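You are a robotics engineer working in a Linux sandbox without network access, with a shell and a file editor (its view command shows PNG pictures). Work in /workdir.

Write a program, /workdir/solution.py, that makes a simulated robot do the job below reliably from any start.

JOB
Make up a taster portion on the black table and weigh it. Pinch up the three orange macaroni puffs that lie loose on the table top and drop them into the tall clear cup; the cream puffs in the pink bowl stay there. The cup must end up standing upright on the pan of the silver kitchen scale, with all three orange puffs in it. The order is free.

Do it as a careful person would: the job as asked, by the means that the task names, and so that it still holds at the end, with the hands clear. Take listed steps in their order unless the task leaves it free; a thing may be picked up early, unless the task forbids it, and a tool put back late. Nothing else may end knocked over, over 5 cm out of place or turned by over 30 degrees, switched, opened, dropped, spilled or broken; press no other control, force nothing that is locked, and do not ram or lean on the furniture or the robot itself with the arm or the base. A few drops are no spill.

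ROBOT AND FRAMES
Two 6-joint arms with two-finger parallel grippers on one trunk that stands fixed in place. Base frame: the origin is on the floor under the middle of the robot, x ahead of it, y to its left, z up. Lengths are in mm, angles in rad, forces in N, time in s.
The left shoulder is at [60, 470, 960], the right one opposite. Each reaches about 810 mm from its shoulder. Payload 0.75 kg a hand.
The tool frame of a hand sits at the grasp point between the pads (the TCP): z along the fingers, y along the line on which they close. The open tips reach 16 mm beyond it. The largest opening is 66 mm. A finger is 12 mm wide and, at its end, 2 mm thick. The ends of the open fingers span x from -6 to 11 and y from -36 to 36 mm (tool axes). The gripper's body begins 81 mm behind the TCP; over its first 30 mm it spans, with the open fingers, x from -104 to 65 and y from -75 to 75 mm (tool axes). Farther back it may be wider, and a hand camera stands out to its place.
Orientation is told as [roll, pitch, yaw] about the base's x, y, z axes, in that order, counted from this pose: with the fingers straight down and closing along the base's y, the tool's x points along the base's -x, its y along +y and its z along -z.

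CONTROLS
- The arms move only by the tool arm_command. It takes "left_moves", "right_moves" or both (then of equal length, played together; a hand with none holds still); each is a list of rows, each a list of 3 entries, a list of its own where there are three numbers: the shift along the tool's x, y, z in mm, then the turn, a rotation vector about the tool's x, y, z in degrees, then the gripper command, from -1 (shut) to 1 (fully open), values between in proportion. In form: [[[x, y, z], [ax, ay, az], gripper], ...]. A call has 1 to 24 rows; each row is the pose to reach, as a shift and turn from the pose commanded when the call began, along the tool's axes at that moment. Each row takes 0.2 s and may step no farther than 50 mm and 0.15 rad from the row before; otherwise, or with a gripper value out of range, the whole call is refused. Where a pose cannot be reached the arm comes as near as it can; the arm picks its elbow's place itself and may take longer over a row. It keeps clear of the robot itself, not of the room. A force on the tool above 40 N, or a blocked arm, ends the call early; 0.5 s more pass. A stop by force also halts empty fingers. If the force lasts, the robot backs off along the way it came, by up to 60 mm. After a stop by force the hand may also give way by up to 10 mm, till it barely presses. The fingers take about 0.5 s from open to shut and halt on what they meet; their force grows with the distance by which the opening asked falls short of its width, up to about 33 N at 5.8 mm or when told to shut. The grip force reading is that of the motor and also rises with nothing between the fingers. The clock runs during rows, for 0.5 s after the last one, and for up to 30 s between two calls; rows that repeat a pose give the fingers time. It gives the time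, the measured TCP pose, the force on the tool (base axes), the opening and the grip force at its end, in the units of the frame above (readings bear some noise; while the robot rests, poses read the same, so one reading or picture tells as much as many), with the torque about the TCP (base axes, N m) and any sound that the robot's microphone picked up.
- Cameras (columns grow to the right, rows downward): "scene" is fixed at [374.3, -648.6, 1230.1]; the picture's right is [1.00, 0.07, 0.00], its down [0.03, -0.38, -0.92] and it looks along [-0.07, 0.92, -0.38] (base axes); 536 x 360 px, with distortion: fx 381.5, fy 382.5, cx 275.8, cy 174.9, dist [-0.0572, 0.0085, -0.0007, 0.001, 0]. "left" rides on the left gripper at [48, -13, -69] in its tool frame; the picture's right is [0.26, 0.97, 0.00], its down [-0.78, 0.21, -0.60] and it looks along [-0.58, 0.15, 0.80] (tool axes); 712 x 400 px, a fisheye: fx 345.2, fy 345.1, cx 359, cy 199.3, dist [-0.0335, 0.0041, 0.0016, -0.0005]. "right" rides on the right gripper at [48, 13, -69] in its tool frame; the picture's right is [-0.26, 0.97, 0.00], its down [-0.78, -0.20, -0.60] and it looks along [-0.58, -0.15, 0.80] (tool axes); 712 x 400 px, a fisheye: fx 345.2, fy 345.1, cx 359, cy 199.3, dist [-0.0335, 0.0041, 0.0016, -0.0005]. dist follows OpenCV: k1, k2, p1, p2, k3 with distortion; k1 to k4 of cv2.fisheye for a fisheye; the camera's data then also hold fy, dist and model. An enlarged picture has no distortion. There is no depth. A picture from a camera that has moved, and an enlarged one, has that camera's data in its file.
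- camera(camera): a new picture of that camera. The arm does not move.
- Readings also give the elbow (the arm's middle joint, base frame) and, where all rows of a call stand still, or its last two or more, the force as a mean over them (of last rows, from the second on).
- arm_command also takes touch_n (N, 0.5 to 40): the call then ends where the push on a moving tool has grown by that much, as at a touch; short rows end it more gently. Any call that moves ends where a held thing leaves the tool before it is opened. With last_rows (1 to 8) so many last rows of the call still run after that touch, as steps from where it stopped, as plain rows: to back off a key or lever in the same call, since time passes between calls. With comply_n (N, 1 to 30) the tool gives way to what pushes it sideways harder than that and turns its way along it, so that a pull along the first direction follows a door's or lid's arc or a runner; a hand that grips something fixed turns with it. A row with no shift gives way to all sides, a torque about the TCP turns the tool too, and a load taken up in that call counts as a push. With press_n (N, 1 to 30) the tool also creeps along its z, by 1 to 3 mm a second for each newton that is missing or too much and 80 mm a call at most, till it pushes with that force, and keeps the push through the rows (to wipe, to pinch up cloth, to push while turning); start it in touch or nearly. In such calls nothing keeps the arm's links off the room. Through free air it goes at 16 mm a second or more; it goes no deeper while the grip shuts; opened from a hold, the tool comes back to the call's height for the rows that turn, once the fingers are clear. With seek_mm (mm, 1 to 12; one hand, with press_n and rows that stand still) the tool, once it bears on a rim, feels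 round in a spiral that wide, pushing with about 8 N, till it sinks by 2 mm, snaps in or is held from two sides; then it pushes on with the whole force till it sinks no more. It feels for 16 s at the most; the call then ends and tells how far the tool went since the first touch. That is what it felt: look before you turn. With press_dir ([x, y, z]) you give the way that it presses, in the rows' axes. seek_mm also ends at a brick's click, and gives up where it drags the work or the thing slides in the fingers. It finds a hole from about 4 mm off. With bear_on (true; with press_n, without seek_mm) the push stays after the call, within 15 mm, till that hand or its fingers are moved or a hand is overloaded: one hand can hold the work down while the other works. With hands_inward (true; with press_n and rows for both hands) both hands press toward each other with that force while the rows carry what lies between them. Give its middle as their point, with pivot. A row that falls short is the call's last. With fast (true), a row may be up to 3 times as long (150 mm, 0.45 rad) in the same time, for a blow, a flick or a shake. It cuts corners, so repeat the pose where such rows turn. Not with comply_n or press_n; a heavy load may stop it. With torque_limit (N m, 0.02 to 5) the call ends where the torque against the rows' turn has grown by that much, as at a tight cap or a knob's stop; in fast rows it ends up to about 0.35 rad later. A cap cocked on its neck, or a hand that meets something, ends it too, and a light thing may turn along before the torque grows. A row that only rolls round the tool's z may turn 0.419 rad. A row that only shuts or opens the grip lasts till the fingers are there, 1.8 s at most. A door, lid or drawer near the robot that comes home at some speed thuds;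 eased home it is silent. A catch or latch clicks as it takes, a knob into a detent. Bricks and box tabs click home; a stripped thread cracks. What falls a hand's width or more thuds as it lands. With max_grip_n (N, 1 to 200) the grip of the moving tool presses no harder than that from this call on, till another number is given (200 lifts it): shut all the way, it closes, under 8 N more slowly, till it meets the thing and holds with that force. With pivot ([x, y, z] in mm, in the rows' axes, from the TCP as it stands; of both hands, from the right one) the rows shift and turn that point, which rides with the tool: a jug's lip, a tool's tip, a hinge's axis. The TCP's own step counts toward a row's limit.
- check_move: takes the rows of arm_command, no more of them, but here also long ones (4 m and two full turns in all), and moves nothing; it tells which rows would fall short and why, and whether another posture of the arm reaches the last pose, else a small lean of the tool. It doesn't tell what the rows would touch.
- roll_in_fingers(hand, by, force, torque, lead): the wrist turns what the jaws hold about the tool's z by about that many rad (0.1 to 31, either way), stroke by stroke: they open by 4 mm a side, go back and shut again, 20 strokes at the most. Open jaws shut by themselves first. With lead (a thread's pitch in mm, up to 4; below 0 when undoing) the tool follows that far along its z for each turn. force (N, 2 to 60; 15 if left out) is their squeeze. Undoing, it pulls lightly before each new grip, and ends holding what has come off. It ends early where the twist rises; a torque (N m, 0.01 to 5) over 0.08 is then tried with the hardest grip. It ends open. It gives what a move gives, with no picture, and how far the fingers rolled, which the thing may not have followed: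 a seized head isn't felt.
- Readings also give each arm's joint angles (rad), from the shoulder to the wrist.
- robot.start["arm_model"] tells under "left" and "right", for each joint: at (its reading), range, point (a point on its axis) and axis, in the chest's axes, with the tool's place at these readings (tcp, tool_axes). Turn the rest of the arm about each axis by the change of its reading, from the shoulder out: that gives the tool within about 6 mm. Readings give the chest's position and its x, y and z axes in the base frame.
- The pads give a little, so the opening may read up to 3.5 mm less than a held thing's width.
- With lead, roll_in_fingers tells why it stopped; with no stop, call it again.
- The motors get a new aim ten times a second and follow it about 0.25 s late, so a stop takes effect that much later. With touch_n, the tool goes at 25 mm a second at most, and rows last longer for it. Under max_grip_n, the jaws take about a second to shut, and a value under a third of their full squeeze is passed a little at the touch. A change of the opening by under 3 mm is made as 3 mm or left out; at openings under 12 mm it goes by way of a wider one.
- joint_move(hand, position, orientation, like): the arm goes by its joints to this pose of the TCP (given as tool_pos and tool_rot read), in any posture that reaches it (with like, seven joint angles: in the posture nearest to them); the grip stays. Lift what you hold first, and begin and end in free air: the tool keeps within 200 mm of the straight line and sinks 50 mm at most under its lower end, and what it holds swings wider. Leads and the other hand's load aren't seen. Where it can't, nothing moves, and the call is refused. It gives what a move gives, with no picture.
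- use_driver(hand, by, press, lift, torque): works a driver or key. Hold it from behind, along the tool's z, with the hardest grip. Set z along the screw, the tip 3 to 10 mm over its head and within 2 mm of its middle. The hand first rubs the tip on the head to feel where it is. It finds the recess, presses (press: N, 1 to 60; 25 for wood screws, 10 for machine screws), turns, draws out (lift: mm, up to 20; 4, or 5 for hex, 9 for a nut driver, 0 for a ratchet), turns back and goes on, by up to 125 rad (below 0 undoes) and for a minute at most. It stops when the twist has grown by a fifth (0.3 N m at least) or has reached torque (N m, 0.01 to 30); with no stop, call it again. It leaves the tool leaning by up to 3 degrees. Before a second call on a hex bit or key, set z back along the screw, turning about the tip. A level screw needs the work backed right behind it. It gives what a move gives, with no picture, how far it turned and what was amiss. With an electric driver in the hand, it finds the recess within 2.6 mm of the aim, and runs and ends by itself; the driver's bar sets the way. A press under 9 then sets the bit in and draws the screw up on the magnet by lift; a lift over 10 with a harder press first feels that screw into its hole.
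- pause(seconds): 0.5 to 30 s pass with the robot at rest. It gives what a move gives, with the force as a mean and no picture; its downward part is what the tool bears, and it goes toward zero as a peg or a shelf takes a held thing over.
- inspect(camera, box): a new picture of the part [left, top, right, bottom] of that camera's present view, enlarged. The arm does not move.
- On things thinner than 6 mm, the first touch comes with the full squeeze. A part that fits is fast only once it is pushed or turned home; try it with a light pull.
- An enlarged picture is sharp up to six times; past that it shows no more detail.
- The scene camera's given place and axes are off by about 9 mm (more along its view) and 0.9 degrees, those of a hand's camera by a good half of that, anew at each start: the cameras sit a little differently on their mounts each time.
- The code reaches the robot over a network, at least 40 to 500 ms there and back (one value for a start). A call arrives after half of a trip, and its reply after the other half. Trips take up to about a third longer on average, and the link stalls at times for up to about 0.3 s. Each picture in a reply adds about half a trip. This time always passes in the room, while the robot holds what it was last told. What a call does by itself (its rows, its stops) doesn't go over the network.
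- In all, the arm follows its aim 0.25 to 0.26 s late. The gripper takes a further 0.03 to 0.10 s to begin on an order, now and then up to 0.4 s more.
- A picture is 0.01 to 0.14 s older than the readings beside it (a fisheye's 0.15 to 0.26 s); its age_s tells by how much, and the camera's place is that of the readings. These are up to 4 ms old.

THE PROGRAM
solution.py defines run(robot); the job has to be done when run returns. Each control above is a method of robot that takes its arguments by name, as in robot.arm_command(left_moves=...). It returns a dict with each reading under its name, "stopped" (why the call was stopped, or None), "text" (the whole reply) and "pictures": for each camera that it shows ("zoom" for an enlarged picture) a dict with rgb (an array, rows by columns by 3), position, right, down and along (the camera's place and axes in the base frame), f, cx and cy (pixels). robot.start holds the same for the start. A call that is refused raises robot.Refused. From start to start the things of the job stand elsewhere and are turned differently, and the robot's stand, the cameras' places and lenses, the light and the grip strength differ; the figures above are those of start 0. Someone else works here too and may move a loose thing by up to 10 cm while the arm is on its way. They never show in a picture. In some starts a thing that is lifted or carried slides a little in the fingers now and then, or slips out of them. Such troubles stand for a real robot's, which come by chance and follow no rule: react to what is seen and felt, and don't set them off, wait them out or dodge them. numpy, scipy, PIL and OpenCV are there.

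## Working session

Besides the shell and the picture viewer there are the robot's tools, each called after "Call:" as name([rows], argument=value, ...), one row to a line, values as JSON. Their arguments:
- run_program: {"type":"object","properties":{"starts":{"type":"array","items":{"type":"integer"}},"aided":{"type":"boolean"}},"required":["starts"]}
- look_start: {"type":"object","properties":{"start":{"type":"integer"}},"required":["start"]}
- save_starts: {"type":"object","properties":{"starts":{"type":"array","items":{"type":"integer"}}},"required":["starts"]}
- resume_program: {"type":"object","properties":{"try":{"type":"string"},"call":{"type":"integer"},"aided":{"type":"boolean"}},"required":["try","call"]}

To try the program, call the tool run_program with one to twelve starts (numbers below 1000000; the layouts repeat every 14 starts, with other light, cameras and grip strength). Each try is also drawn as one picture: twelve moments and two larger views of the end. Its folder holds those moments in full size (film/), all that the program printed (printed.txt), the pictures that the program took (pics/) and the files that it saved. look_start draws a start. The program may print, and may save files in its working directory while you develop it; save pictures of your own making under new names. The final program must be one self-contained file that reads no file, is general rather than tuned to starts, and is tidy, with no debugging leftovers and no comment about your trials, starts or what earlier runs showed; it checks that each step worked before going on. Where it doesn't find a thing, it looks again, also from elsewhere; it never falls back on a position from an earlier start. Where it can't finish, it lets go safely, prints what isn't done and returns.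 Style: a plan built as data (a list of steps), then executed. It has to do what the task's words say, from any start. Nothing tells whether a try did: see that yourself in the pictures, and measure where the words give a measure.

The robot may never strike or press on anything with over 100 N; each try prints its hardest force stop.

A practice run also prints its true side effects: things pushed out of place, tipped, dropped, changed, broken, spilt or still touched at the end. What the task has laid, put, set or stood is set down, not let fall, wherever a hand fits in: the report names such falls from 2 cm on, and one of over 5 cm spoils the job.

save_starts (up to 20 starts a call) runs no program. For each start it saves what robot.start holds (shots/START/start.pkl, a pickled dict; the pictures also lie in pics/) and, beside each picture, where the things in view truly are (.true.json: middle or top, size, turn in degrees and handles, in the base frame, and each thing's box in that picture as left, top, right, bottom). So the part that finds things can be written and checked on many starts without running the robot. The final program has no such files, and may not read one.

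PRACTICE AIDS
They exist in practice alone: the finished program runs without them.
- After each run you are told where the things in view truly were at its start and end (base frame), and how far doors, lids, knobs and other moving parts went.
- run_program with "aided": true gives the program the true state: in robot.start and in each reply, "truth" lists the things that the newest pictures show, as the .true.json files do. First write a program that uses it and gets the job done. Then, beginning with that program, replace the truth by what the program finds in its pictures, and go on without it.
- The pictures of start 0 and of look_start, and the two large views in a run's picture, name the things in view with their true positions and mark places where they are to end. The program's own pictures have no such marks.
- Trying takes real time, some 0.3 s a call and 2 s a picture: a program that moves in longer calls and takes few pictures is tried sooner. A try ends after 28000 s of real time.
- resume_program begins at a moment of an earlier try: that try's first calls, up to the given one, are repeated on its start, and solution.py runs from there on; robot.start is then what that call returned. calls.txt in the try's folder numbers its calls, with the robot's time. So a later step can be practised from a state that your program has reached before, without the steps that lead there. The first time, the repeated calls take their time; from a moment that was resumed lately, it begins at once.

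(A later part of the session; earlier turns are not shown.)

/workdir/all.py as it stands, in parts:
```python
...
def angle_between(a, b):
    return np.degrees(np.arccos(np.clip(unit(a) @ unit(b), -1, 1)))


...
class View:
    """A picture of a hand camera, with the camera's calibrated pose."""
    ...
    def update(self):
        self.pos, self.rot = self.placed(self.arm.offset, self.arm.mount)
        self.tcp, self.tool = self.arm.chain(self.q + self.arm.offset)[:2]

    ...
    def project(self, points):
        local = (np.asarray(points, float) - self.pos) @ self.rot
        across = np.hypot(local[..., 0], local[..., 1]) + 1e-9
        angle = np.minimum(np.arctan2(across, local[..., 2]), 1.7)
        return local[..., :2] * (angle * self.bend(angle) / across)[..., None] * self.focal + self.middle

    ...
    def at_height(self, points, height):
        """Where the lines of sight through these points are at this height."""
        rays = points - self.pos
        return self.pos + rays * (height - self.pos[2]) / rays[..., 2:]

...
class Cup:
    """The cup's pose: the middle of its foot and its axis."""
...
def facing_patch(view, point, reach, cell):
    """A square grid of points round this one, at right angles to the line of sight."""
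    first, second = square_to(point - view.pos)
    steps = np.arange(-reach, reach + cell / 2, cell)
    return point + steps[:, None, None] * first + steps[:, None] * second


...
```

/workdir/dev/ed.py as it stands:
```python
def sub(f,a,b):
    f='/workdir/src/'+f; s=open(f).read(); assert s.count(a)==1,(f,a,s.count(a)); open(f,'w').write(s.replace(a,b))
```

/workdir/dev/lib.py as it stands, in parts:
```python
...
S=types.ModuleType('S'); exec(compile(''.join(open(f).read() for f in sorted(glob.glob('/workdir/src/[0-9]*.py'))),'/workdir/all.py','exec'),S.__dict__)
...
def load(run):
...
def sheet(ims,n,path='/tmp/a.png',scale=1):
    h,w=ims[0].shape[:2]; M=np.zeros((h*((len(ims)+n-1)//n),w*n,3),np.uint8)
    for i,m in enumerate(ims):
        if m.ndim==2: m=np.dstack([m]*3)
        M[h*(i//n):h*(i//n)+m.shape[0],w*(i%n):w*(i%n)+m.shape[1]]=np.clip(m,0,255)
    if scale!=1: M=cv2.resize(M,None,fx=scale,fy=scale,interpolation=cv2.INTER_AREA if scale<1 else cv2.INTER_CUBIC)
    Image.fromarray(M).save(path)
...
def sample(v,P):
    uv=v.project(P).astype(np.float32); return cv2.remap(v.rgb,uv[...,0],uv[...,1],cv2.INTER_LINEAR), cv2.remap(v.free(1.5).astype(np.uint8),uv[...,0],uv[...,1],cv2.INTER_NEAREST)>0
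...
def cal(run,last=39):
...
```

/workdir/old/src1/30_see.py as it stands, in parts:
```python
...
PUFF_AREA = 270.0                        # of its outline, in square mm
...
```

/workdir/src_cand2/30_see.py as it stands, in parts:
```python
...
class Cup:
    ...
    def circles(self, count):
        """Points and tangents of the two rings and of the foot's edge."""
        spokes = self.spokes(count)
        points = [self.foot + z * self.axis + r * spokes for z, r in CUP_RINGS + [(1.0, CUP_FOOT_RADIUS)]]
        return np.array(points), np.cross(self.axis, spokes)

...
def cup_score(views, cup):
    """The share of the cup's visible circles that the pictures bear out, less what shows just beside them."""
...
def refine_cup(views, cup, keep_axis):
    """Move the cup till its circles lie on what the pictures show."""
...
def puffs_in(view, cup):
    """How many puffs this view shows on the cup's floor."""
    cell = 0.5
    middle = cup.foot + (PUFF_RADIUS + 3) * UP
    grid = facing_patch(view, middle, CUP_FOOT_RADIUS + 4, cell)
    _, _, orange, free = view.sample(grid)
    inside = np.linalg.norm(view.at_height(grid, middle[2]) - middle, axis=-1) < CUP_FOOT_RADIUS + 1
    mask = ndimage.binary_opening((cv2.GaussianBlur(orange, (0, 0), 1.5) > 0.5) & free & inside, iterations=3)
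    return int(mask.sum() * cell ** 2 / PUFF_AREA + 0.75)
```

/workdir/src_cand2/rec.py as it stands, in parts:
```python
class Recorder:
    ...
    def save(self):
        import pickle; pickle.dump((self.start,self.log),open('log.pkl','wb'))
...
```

```bash
cd /workdir && for r in runs/*; do [ -f $r/notes.txt ] && echo -n "$(basename $r):$(grep -c ' count' $r/notes.txt) "; done; echo; sed -n 1,200p runs/019_start12/notes.txt | cut -c1-200 | head -70
```

```text
007_start0:0 007_start12:0 007_start2:0 007_start8:0 008_start1:4 008_start3:4 009_start10:4 009_start11:4 009_start4:4 009_start5:4 009_start7:4 009_start9:4 010_start0:4 010_start12:4 010_start13:4 010_start14:4 010_start15:4 010_start16:4 010_start17:4 010_start2:4 010_start6:4 010_start8:4 011_start0:4 011_start2:4 011_start5:11 011_start6:0 011_start7:33 012_start18:4 012_start19:4 012_start20:4 012_start21:4 012_start23:4 012_start24:4 012_start25:4 012_start26:4 012_start27:4 012_start28:4 012_start29:4 012_start30:4 013_start0:11 013_start2:11 013_start5:4 013_start6:4 013_start7:5 014_start0:5 014_start2:11 014_start5:5 015_start2:6 015_start5:6 016_start2:6 016_start5:5 016_start6:4 016_start7:5 019_start12:4 019_start22:4 019_start8:35 
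0 == look over the table 0.0
37 cal 4146
37 table 722.4 8069
37 == find the scale 67.2
37 scale [384.  177.  740.4] 90 0.85
37 == find the cup 67.2
37 cup Cup([662.5 145.  724.8] t0.0) 0.4 (((662.0 149.0 795.0) 0)) 16
37 == pinch the cup's rim 67.2
40 cup None 0.19 (((662.0 149.0 795.0) 0)) 1
40 cup None 0.19 (((662.0 149.0 795.0) 0)) 1
40 !! FAILED pinch the cup's rim (None None)
40 == free the left hand 90.0
40 == free the right hand 90.0
40 == rest the left hand 90.0
41 == rest the right hand 95.7
41 == find the cup 95.7
77 cup Cup([663.6 145.3 724.3] t0.0) 0.48 (((662.0 149.0 795.0) 0)) 16
77 == pinch the cup's rim 173.5
79 cup None 0.17 (((662.0 149.0 795.0) 0)) 1
79 cup None 0.17 (((662.0 149.0 795.0) 0)) 1
79 !! FAILED pinch the cup's rim (None None)
79 == free the left hand 180.7
79 == free the right hand 180.7
79 == rest the left hand 180.7
80 == rest the right hand 186.4
80 == find the cup 186.4
110 cup Cup([663.8 145.2 724.1] t0.0) 0.5 (((662.0 149.0 795.0) 0)) 14
110 == pinch the cup's rim 247.3
112 cup None 0.17 (((662.0 149.0 795.0) 0)) 1
112 cup None 0.17 (((662.0 149.0 795.0) 0)) 1
112 !! FAILED pinch the cup's rim (None None)
112 == free the left hand 254.4
112 == free the right hand 254.4
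112 == rest the left hand 254.4
113 == rest the right hand 260.1
113 == find the cup 260.1
149 cup Cup([664.  145.3 724.3] t0.0) 0.45 (((662.0 149.0 795.0) 0)) 16
149 == pinch the cup's rim 334.7
151 cup Cup([665.  147.2 723.9] t0.0) 0.41 (((662.0 149.0 795.0) 0)) 1
154 cup Cup([664.4 146.7 724. ] t0.0) 0.34 (((662.0 149.0 795.0) 0)) 1
159 grip left (0 6.0) 3.5 7.8 [654.4 100.6 880.9] [ 0.65  0.88  1.09 -1.03  0.47  1.18]
159 == stand the cup on the pan 353.7
161 cup Cup([666.8 145.2 724.6] t2.1) 0.24 (((666.0 146.0 796.0) 3)) 2
161 track Cup([666.8 145.2 724.6] t2.1) 3.5 7.8
164 cup None 0.01 (((666.0 145.0 808.0) 3)) 2
164 track Cup([665.8 143.7 736.6] t2.2) 3.8 8.1
167 cup None 0.04 (((664.0 148.0 828.0) 1)) 2
167 track Cup([666.  144.8 756.5] t0.2) 3.8 8.3
170 cup None 0.04 (((594.0 160.0 828.0) 1)) 2
170 track Cup([595.5 157.1 755.9] t0.3) 3.8 8.1
173 cup None 0.04 (((523.0 173.0 827.0) 1)) 2
173 track Cup([525.1 170.2 755.5] t0.2) 3.8 8.3
176 cup None 0.03 (((451.0 185.0 827.0) 1)) 2
176 track Cup([452.8 182.5 755.4] t0.6) 3.8 8.0
179 scale [384.  177.  740.4] 90 0.94
181 cup None 0.01 (((382.0 198.0 829.0) 1)) 2
181 track Cup([383.7 196.4 756.6] t0.3) 3.8 8.4
184 cup None 0.05 (((379.0 195.0 819.0) 1)) 2
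184 track Cup([381.3 193.  746.8] t0.4) 3.8 8.5
187 grip left (30) 29.8 0.0 [400.4 153.4 897.2] [ 1.1   0.57  1.65 -1.02  1.35  2.09]
190 cup Cup([381.8 193.1 741.6] t0.0) 0.32 (((380.0 195.0 813.0) 0)) 2
190 == find puff 1 378.5
190 puffs ([312.7 -83.8 730.7] [350.4 -92.6 731.2] [451.3   4.2 731.7] [829.1 141.9 729.1] [836.3  98.7 730.7])
190 == pinch up puff 1 378.5
193 near [312.3 -82.9 730.7] [-0.38  0.88  0.  ]
195 near [312.9 -82.9 730.7] [0.54 0.   0.  ]
198 grip right (0 4.0) 14.8 2.6 [312.8 -82.2 740.5] [ 1.02  0.66  1.76 -0.04  0.55 -0.07]
199 == drop puff 1 into the cup 396.8
200 cup Cup([382.9 193.3 742. ] t0.0) 0.42 (((380.0 195.0 813.0) 0)) 1
203 cup Cup([382.7 193.3 741.9] t0.0) 0.44 (((380.0 195.0 813.0) 0)) 2
```

```bash
cd /workdir/dev && grep -h " puffs " ../runs/0{08,09,10,12,19}_*/notes.txt | cut -c1-200 | awk '{n=gsub(/\[/,"["); if(n!=3) print}' ; python3 - <<'E'
from lib import *
st,log,arms,views=cal('019_start12')
for t in st['truth']: print(t['name'],t.get('centre'),t.get('size'))
E
```

```text
137 puffs ([497.7  63.9 730.6])
159 puffs ([450.6   5.3 730.7] [371.7 189.5 749.1])
190 puffs ([312.7 -83.8 730.7] [350.4 -92.6 731.2] [451.3   4.2 731.7] [829.1 141.9 729.1] [836.3  98.7 730.7])
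179 puffs ()
222 puffs ()
271 puffs ()
320 puffs ([365.7 146.7 746.2] [388.4 141.7 746.3])
369 puffs ()
412 puffs ([ 805.8 -188.7  725.5])
450 puffs ()
499 puffs ([366.1 146.9 746.4] [388.4 141.7 746.3])
macaroni puff [311.0, -83.0, 728.0] [15.0, 15.0, 16.0]
clear cup [662.0, 149.0, 795.0] [87.0, 85.0, 150.0]
macaroni puff [349.0, -91.0, 728.0] [15.0, 15.0, 16.0]
macaroni puff [449.0, 7.0, 728.0] [15.0, 15.0, 16.0]
kitchen scale pan None [146.0, 140.0]
kitchen scale [380.0, 180.0, 729.0] [170.0, 220.0, 18.0]
kitchen scale tare button [435.0, 94.0, 739.0] None
clear tub [345.0, 358.0, 752.0] [145.0, 256.0, 64.0]
fan rotor [577.0, -41.0, 825.0] None
zip bag [340.0, 358.0, 725.0] None
zip bag [314.0, 352.0, 725.0] None
fan head [579.0, -43.0, 822.0] None
zip bag [294.0, 364.0, 724.0] None
zip bag [295.0, 368.0, 726.0] None
zip bag [345.0, 370.0, 727.0] None
zip bag [383.0, 373.0, 725.0] None
```

```bash
cd /workdir/dev && cat > d28.py <<'E'
from lib import *
st,log,arms,views=cal('019_start12')
vs=[v for v in views if 113<v.call<=149]
ims=[]
for P in ([829.1,141.9,729.1],[836.3,98.7,730.7]):
    for v in vs:
        uv=v.project(np.array(P))
        if 30<uv[0]<680 and 30<uv[1]<370 and len(ims)<16:
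            x,y=uv.round().astype(int); im=cv2.resize(v.rgb[y-30:y+30,x-30:x+30],None,fx=4,fy=4,interpolation=cv2.INTER_CUBIC)
            cv2.circle(im,(120,120),30,(0,255,0),1); ims.append(im)
sheet(ims,6)
Image.fromarray(st['pictures']['scene']['rgb']).resize((1072,720)).save('/tmp/b.png')
E
python3 d28.py
```

```text
(no output)
```

View /tmp/a.png

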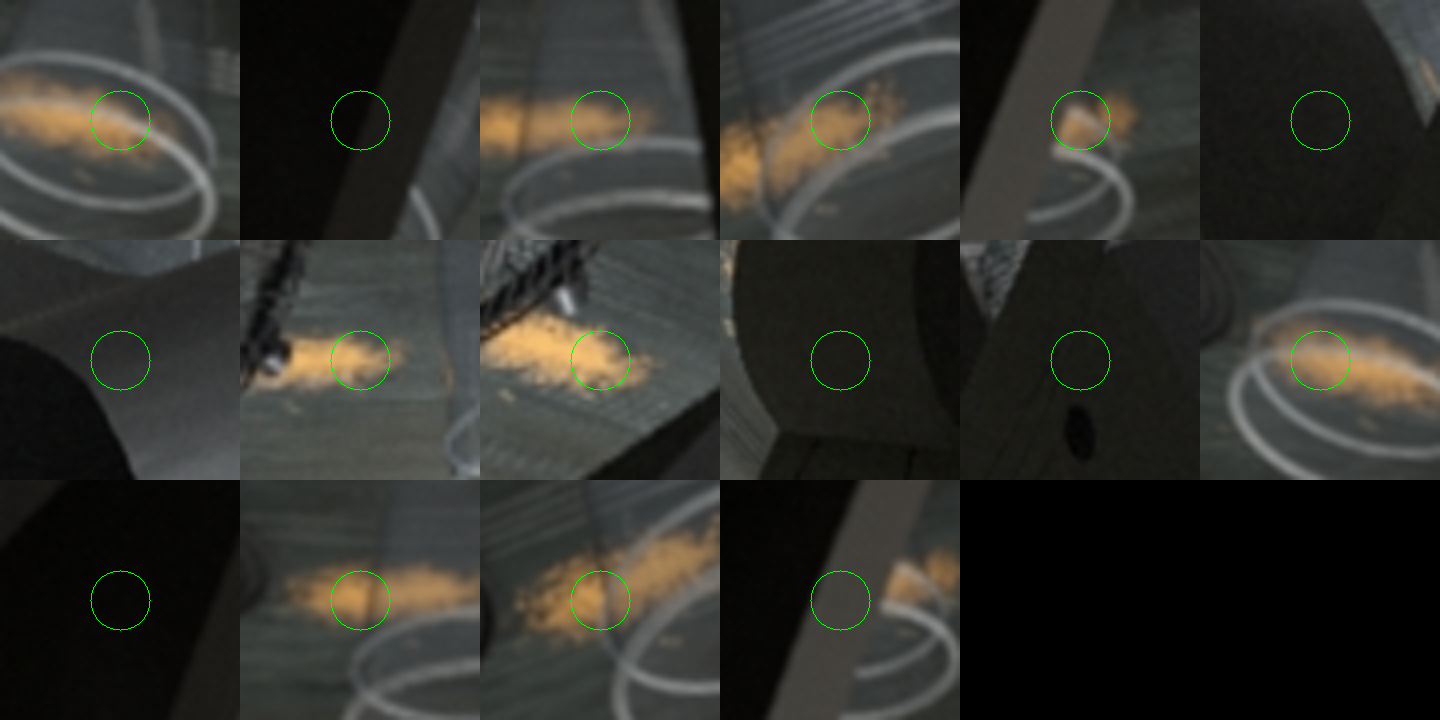

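View /tmp/b.png

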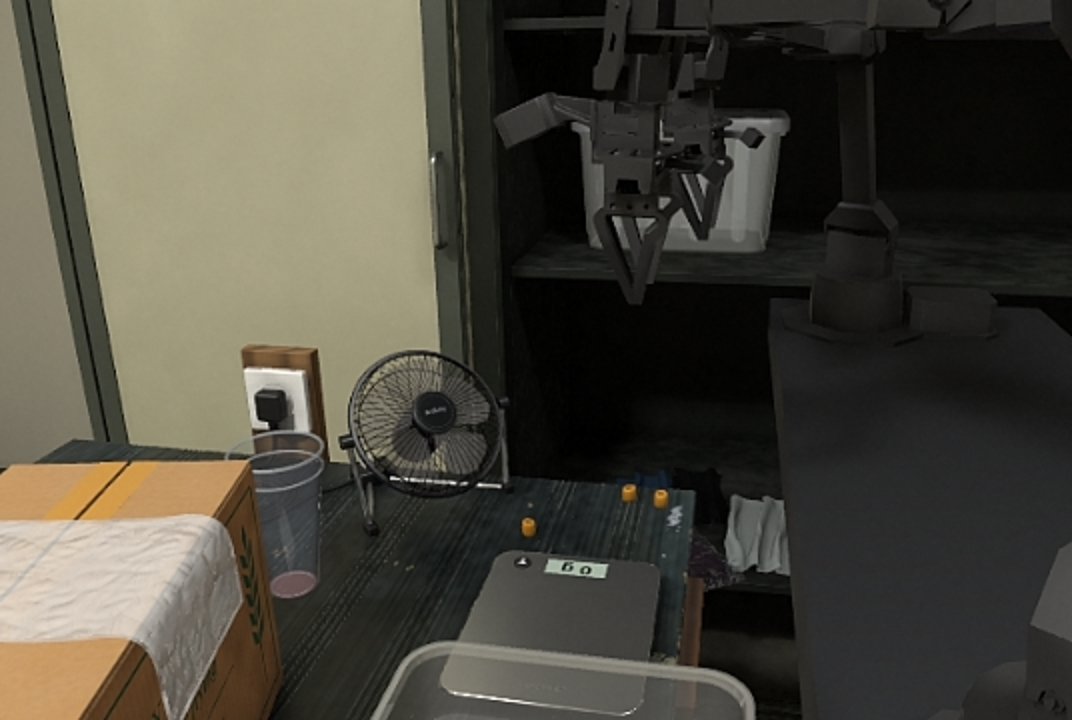

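```bash
cd /workdir/dev && cat > d29.py <<'E'
from lib import *
import re,glob,os
from multiprocessing import Pool
def get(d):
    run=d.split('/')[-2]; out=[]
    L=open(d).read().splitlines()
    if not any(l.split()[1]=='count' for l in L): return out
    st,log,arms,views=cal(run); link=arms['left'].link; drops=0
    for i,l in enumerate(L):
        if l.split()[1]=='count':
            n=int(l.split()[0]); foot=[float(x) for x in re.search(r'Cup\(\[(.*?)\]',[x for x in L[:i] if 'Cup(' in x][-1]).group(1).split()]
            name,kw,r=log[n-1]
            for _,_,q in log[:n]: link.state.update(q)
            view=S.View(arms[kw['camera']],r['pictures']['zoom']); cup=S.Cup(foot)
            middle=cup.foot+11*S.UP; grid=S.facing_patch(view,middle,30,0.5)
            _,_,orange,free=view.sample(grid)
            rad=np.linalg.norm(view.at_height(grid,middle[2])-middle,axis=-1)
            out.append(dict(run=run,n=n,count=int(l.split()[2]),orange=orange,free=free,rad=rad,rgb=sample(view,grid)[0],ang=S.angle_between(view.pos-middle,S.UP)))
    return out
if __name__=='__main__':
    with Pool(4) as p: R=sum(p.map(get,sorted(glob.glob('/workdir/runs/*/notes.txt'))),[])
    pickle.dump(R,open('/tmp/counts.pkl','wb')); print(len(R))
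E
time python3 d29.py
```

```text
multiprocessing.pool.RemoteTraceback: 
"""
Traceback (most recent call last):
  File "/workdir/dev/d29.py", line 7, in get
    if not any(l.split()[1]=='count' for l in L): return out
           ~~~^^^^^^^^^^^^^^^^^^^^^^^^^^^^^^^^^^
  File "/workdir/dev/d29.py", line 7, in <genexpr>
    if not any(l.split()[1]=='count' for l in L): return out
               ~~~~~~~~~^^^
IndexError: list index out of range
"""

The above exception was the direct cause of the following exception:

Traceback (most recent call last):
  File "/workdir/dev/d29.py", line 21, in <module>
    with Pool(4) as p: R=sum(p.map(get,sorted(glob.glob('/workdir/runs/*/notes.txt'))),[])
                             ~~~~~^^^^^^^^^^^^^^^^^^^^^^^^^^^^^^^^^^^^^^^^^^^^^^^^^^^^
IndexError: list index out of range

real	0m16.903s
user	0m22.496s
sys	0m6.386s
```

```bash
cd /workdir/dev && sed -i "s/L=open(d).read().splitlines()/L=[l for l in open(d).read().splitlines() if len(l.split())>1]/" d29.py && time python3 d29.py && cat > d30.py <<'E'
from lib import *
from scipy import ndimage
R=pickle.load(open('/tmp/counts.pkl','rb'))
def old(e):
    m=ndimage.binary_opening((cv2.GaussianBlur(e['orange'],(0,0),1.5)>0.5)&e['free']&(e['rad']<27),iterations=3); return m
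def small_holes(m,limit):
    lab,n=ndimage.label(~m); size=np.bincount(lab.ravel()); return m|(size[lab]<limit)
def new(e,close=0,limit=None):
    m=(cv2.GaussianBlur(e['orange'],(0,0),1.5)>0.5)&e['free']&(e['rad']<27)
    if close: m=ndimage.binary_closing(m,iterations=close)
    m=ndimage.binary_fill_holes(m) if limit is None else small_holes(m,limit)
    return ndimage.binary_opening(m,iterations=3)
V=[old,new,lambda e:new(e,2),lambda e:new(e,4),lambda e:new(e,6)]
G={1:[],2:[],3:[]}
for e in R:
    e['x']=np.array([f(e).sum()*.25/S.PUFF_AREA for f in V])
    if e['run'][:3] in ('008','009','010','012') or e['run'] in('019_start12','019_start22'): G[e['count']].append(e['x'])
    else: print(e['run'],e['n'],e['count'],round(e['ang']),e['x'])
for k,v in G.items(): print(k,len(v)); print(np.percentile(v,[0,10,50,90,100],axis=0))
E
python3 d30.py | awk '{k=$1" "$3" "$4; if(!(k in s)||$1!~/start/){print}; s[k]=1}'
```

```text
303
011_start0 149 1 31 [1.08 1.08 1.08 1.08 1.08]
011_start0 167 2 31 [1.93 1.93 1.93 1.93 2.1 ]
011_start0 185 3 31 [2.6  2.64 2.65 2.65 2.67]
011_start2 177 1 35 [0.88 0.88 0.88 0.88 0.88]
011_start2 195 2 35 [1.64 1.64 1.64 1.64 1.64]
011_start2 213 3 35 [2.74 2.74 2.74 2.75 2.86]
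011_start5 95 1 32 [0.94 0.94 0.94 0.94 0.94]
011_start5 174 2 32 [1.86 1.86 1.86 1.86 1.86]
011_start7 98 1 35 [0.97 0.97 0.98 0.98 0.98]
011_start7 161 1 13 [1.02 1.02 1.02 1.02 1.02]
011_start7 164 1 26 [1.08 1.08 1.08 1.08 1.08]
011_start7 168 1 25 [0.74 0.74 0.74 0.74 0.74]
013_start0 139 1 31 [0.78 0.8  0.81 0.81 0.82]
013_start0 212 2 31 [1.76 1.78 1.79 1.8  1.82]
013_start2 99 1 34 [0.86 0.86 0.86 0.86 0.86]
013_start2 178 2 34 [1.74 1.74 1.75 1.8  1.84]
013_start5 95 1 32 [1.01 1.01 1.01 1.01 1.01]
013_start5 157 2 31 [1.02 1.02 1.02 1.02 1.02]
013_start5 175 3 31 [1.99 1.99 1.99 1.99 1.99]
013_start6 125 1 35 [0.93 0.93 0.93 0.93 0.93]
013_start6 143 2 35 [1.92 1.92 1.93 1.94 1.95]
013_start6 161 3 35 [2.66 2.66 2.66 2.67 2.69]
013_start7 132 1 34 [1.07 1.07 1.07 1.07 1.07]
013_start7 205 2 34 [1.88 1.88 1.88 1.94 1.98]
013_start7 223 3 34 [2.6  2.6  2.6  2.61 2.68]
014_start0 95 1 31 [0.92 0.92 0.93 0.93 0.93]
014_start0 174 2 31 [1.74 1.74 1.74 1.76 1.78]
014_start0 193 3 31 [2.68 2.68 2.72 2.77 2.78]
014_start2 98 1 34 [0.92 0.93 0.93 0.93 0.93]
014_start2 179 2 34 [1.72 1.72 1.74 1.77 1.79]
014_start2 244 2 31 [1.67 1.67 1.71 1.73 1.75]
014_start2 295 2 30 [1.66 1.66 1.7  1.73 1.75]
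014_start5 97 1 32 [0.91 0.91 0.91 0.91 0.91]
014_start5 180 2 32 [1.89 1.89 1.9  1.9  1.91]
014_start5 226 3 31 [3.05 3.05 3.05 3.07 3.09]
015_start2 96 1 34 [0.89 0.91 0.91 0.91 0.91]
015_start2 175 2 34 [1.5  1.5  1.53 1.54 1.56]
015_start2 240 2 31 [1.43 1.49 1.49 1.5  1.51]
015_start2 259 3 31 [2.46 2.48 2.53 2.57 2.6 ]
015_start5 98 1 32 [0.85 0.85 0.85 0.85 0.85]
015_start5 178 2 32 [2.08 2.08 2.09 2.12 2.15]
015_start5 243 2 28 [2.07 2.07 2.08 2.1  2.13]
015_start5 262 3 28 [2.93 2.93 2.95 2.98 3.04]
016_start2 99 1 35 [0.93 0.93 0.93 0.93 0.93]
016_start2 160 1 34 [0.97 0.97 0.97 0.97 0.97]
016_start2 178 2 34 [1.94 1.94 1.95 1.96 1.99]
016_start2 243 2 33 [1.86 1.9  1.91 1.92 1.94]
016_start2 264 3 33 [2.95 2.95 2.97 3.2  3.23]
016_start2 301 3 34 [2.95 2.95 2.97 3.17 3.2 ]
016_start5 95 1 32 [1. 1. 1. 1. 1.]
016_start5 176 2 32 [2.05 2.05 2.05 2.07 2.09]
016_start5 194 3 32 [3.04 3.04 3.04 3.09 3.16]
016_start6 122 1 35 [1.05 1.05 1.05 1.05 1.05]
016_start6 140 2 35 [2.01 2.01 2.01 2.02 2.03]
016_start6 158 3 35 [2.9  2.9  2.92 2.94 2.96]
016_start7 97 1 35 [0.94 0.94 0.94 0.94 0.94]
016_start7 176 2 35 [1.97 1.97 1.98 2.   2.02]
016_start7 195 3 35 [2.51 2.51 2.51 2.59 2.65]
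019_start8 95 1 31 [0.73 0.89 0.89 0.89 0.89]
019_start8 113 2 31 [1.48 1.64 1.64 1.66 1.67]
019_start8 135 2 12 [1.83 2.18 2.19 2.19 2.27]
019_start8 138 2 25 [1.48 1.97 1.97 1.99 2.01]
019_start8 227 2 13 [1.81 2.16 2.16 2.17 2.25]
1 32
[[0.72 0.72 0.72 0.72 0.72]
 [0.81 0.81 0.81 0.81 0.81]
 [0.93 0.93 0.93 0.93 0.93]
 [1.03 1.03 1.03 1.03 1.03]
 [1.07 1.07 1.07 1.07 1.07]]
2 32
[[1.46 1.49 1.49 1.49 1.56]
 [1.73 1.73 1.73 1.74 1.79]
 [1.84 1.86 1.87 1.88 1.89]
 [2.01 2.01 2.01 2.05 2.08]
 [2.08 2.08 2.09 2.1  2.14]]
3 64
[[2.41 2.41 2.42 2.45 2.48]
 [2.52 2.53 2.54 2.6  2.71]
 [2.68 2.72 2.73 2.79 2.84]
 [2.92 2.92 2.93 3.02 3.04]
 [3.01 3.01 3.02 3.13 3.18]]
real	0m15.602s
user	0m22.025s
sys	0m4.581s
```

```bash
cd /workdir/dev && cat > d31.py <<'E'
from lib import *
import io,contextlib
with contextlib.redirect_stdout(io.StringIO()):
    from d30 import *
sel=[e for e in R if e['run']=='019_start8'][:6]
for e in sel: print(e['n'],round(e['ang']),e['x'])
three=sorted([e for e in R if e['count']==3 and e['run'][:3] in ('008','009','010','012')],key=lambda e:e['x'][1])[:6:2]
two=sorted([e for e in R if e['count']==2 and e['run'][:3] in ('008','009','010','012')],key=lambda e:-e['x'][1])[:3]
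sel2=three+two
for e in sel2: print(e['run'],e['n'],round(e['ang']),e['x'])
up=lambda m:cv2.resize(np.uint8(m),None,fx=2,fy=2)
def row(sel): return [up(e['rgb']) for e in sel]+[up(np.dstack([e['orange']*255,new(e,2)*255,(e['rad']<27)*90])) for e in sel]
sheet(row(sel)+row(sel2),6)
E
python3 d31.py
```

```text
95 31 [0.73 0.89 0.89 0.89 0.89]
113 31 [1.48 1.64 1.64 1.66 1.67]
131 31 [2.11 2.27 2.27 2.27 2.29]
135 12 [1.83 2.18 2.19 2.19 2.27]
138 25 [1.48 1.97 1.97 1.99 2.01]
142 25 [1.81 2.13 2.14 2.16 2.25]
010_start14 131 31 [2.41 2.41 2.42 2.45 2.48]
012_start18 147 30 [2.49 2.49 2.51 2.82 2.86]
009_start4 156 30 [2.5  2.5  2.51 2.71 2.74]
012_start21 115 35 [2.08 2.08 2.09 2.1  2.11]
012_start20 114 34 [2.03 2.03 2.06 2.1  2.14]
009_start11 108 32 [2.01 2.01 2.01 2.05 2.1 ]
```

View /tmp/a.png

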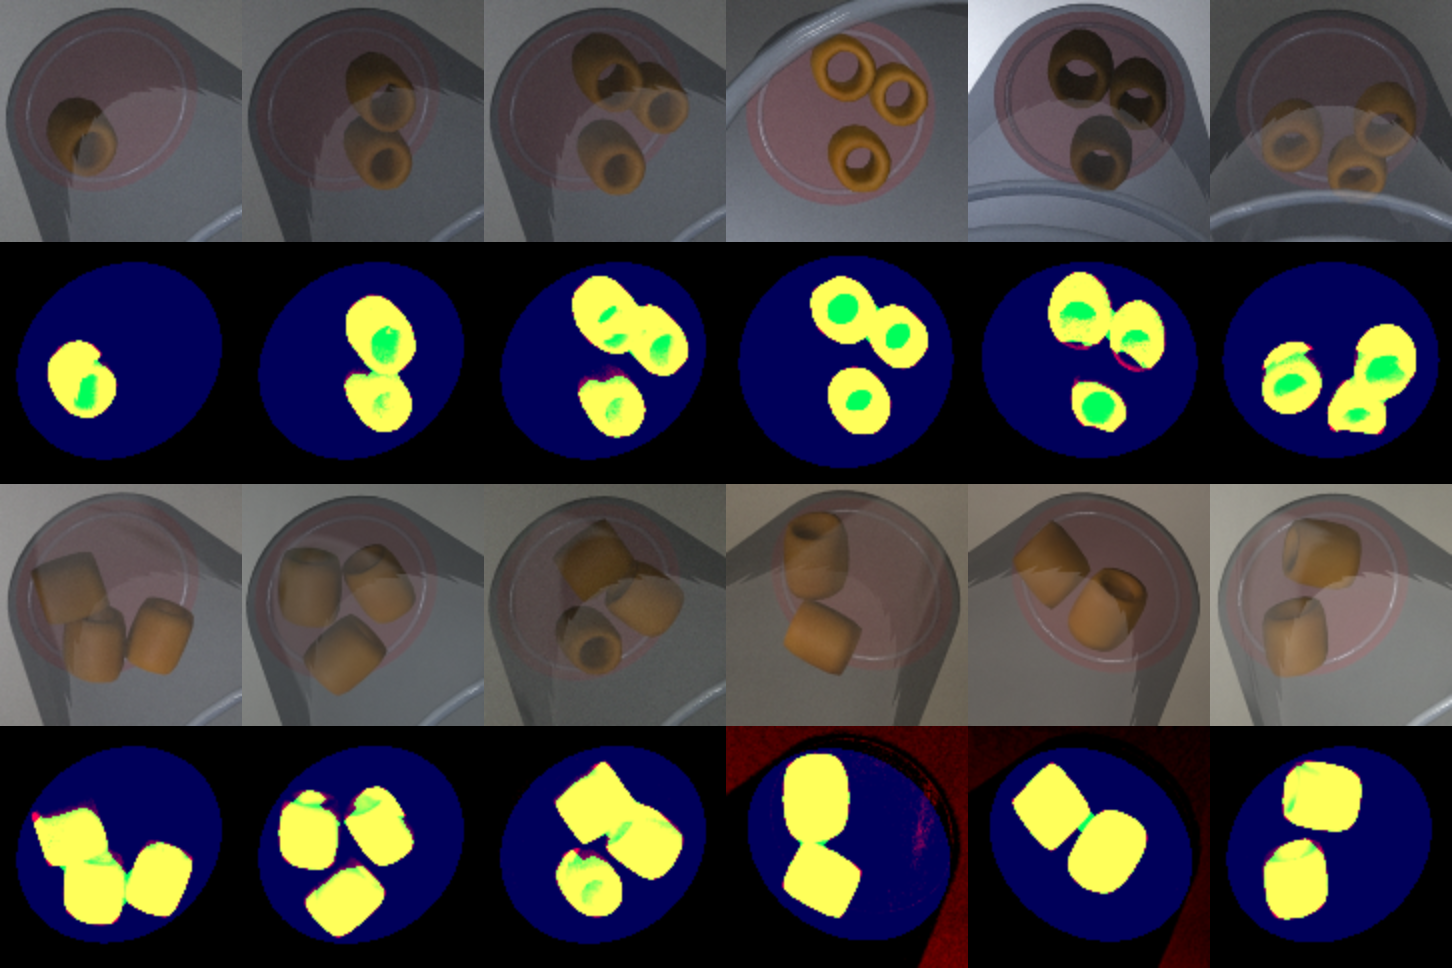

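```bash
cd /workdir/dev && cat > d32.py <<'E'
from lib import *
from scipy import ndimage
R=pickle.load(open('/tmp/counts.pkl','rb'))
def pieces(e,it):
    m=(cv2.GaussianBlur(e['orange'],(0,0),1.5)>0.5)&e['free']&(e['rad']<27)
    m=ndimage.binary_opening(ndimage.binary_fill_holes(m),iterations=it)
    lab,n=ndimage.label(m); return np.bincount(lab.ravel())[1:]*.25/S.PUFF_AREA
for e in R:
    e['true']=e['count']
    if e['run']=='019_start8' and e['n']>120: e['true']=3
    if e['run']=='013_start5' and e['n']>150: e['true']=e['count']-1
for it in (3,4,5,6,8):
  for off in (0.65,0.7,0.75):
    bad=[(e['run'],e['n'],e['true'],np.round(pieces(e,it),2).tolist()) for e in R if int((pieces(e,it)+off).astype(int).sum())!=e['true']]
    print(it,off,len(bad),bad[:5])
A=np.sort(np.concatenate([pieces(e,4) for e in R])); h,b=np.histogram(A,np.arange(0,3.3,0.1))
print([(round(x,1),int(n)) for x,n in zip(b.tolist(),h) if n])
E
python3 d32.py
```

```text
3 0.65 1 [('019_start8', 332, 3, [1.35, 0.74])]
3 0.7 0 []
3 0.75 0 []
4 0.65 1 [('019_start8', 332, 3, [1.34, 0.73])]
4 0.7 0 []
4 0.75 0 []
5 0.65 1 [('019_start8', 332, 3, [1.33, 0.71])]
5 0.7 0 []
5 0.75 0 []
6 0.65 6 [('010_start14', 131, 3, [2.35]), ('010_start14', 136, 3, [2.35]), ('019_start8', 142, 3, [1.34, 0.71]), ('019_start8', 332, 3, [1.3, 0.7]), ('019_start8', 381, 3, [1.34, 0.7])]
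6 0.7 1 [('019_start8', 332, 3, [1.3, 0.7])]
6 0.75 0 []
8 0.65 10 [('010_start14', 131, 3, [2.29]), ('010_start14', 136, 3, [2.29]), ('019_start8', 142, 3, [1.3, 0.69]), ('019_start8', 191, 3, [1.33, 0.68]), ('019_start8', 234, 3, [1.32, 0.68])]
8 0.7 4 [('010_start14', 131, 3, [2.29]), ('010_start14', 136, 3, [2.29]), ('019_start8', 332, 3, [1.26, 0.67]), ('019_start8', 462, 3, [1.29, 0.67])]
8 0.75 0 []
[(0.4, 8), (0.6, 10), (0.7, 39), (0.8, 84), (0.9, 106), (1.0, 51), (1.1, 2), (1.3, 9), (1.4, 17), (1.5, 11), (1.6, 19), (1.7, 25), (1.8, 23), (1.9, 8), (2.0, 12), (2.1, 1), (2.3, 2), (2.6, 5), (2.7, 7), (2.8, 6), (2.9, 5), (3.0, 2)]
```

```bash
cd /workdir/dev && cat ed.py && python3 - <<'E'
from ed import sub
sub('/workdir/src/30_see.py','''    mask = ndimage.binary_opening((cv2.GaussianBlur(orange, (0, 0), 1.5) > 0.5) & free & inside, iterations=3)
    return int(mask.sum() * cell ** 2 / PUFF_AREA + 0.75)''','''    solid = ndimage.binary_fill_holes((cv2.GaussianBlur(orange, (0, 0), 1.5) > 0.5) & free & inside)
    labels, _ = ndimage.label(ndimage.binary_opening(solid, iterations=4))
    return sum(int(area * cell ** 2 / PUFF_AREA + 0.75) for area in np.bincount(labels.ravel())[1:])''')
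E
diff /workdir/src/30_see.py /workdir/src_cand2/30_see.py
cat > d33.py <<'E'
from lib import *
ims=[]
for run,calls,foot in (('019_start12',(40,79,151,154),[663.8,146.2,724.1]),):
    st,log,arms,views=cal(run)
    for v in views:
        if v.call in calls:
            cup=S.Cup(foot); im=v.rgb.copy(); im[~v.free(1.5)]//=2
            for p in v.project(cup.circles(36)[0].reshape(-1,3)): cv2.circle(im,tuple(p.round().astype(int).tolist()),1,(0,255,0),-1)
            ims.append(im); print(v.call,v.pos-cup.top,S.cup_score([v],cup),S.cup_score([v],S.refine_cup([v],cup,True)))
sheet(ims,2)
E
python3 d33.py
```

```text
def sub(f,a,b):
    f='/workdir/src/'+f; s=open(f).read(); assert s.count(a)==1,(f,a,s.count(a)); open(f,'w').write(s.replace(a,b))
40 [-104.98  -26.8    78.34] 0.20882435732109603 0.1943194649436257
79 [-101.89  -26.08   79.74] 0.1470918899927384 0.17542148217922304
151 [-112.79  -31.13   77.67] 0.3967763822372646 0.40857111780267014
154 [-93.72 -30.81  34.91] 0.3455066408429827 0.3422017233712333Traceback (most recent call last):
  File "<stdin>", line 2, in <module>
  File "/workdir/dev/ed.py", line 2, in sub
    f='/workdir/src/'+f; s=open(f).read(); assert s.count(a)==1,(f,a,s.count(a)); open(f,'w').write(s.replace(a,b))
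                           ~~~~^^^
FileNotFoundError: [Errno 2] No such file or directory: '/workdir/src//workdir/src/30_see.py'
```

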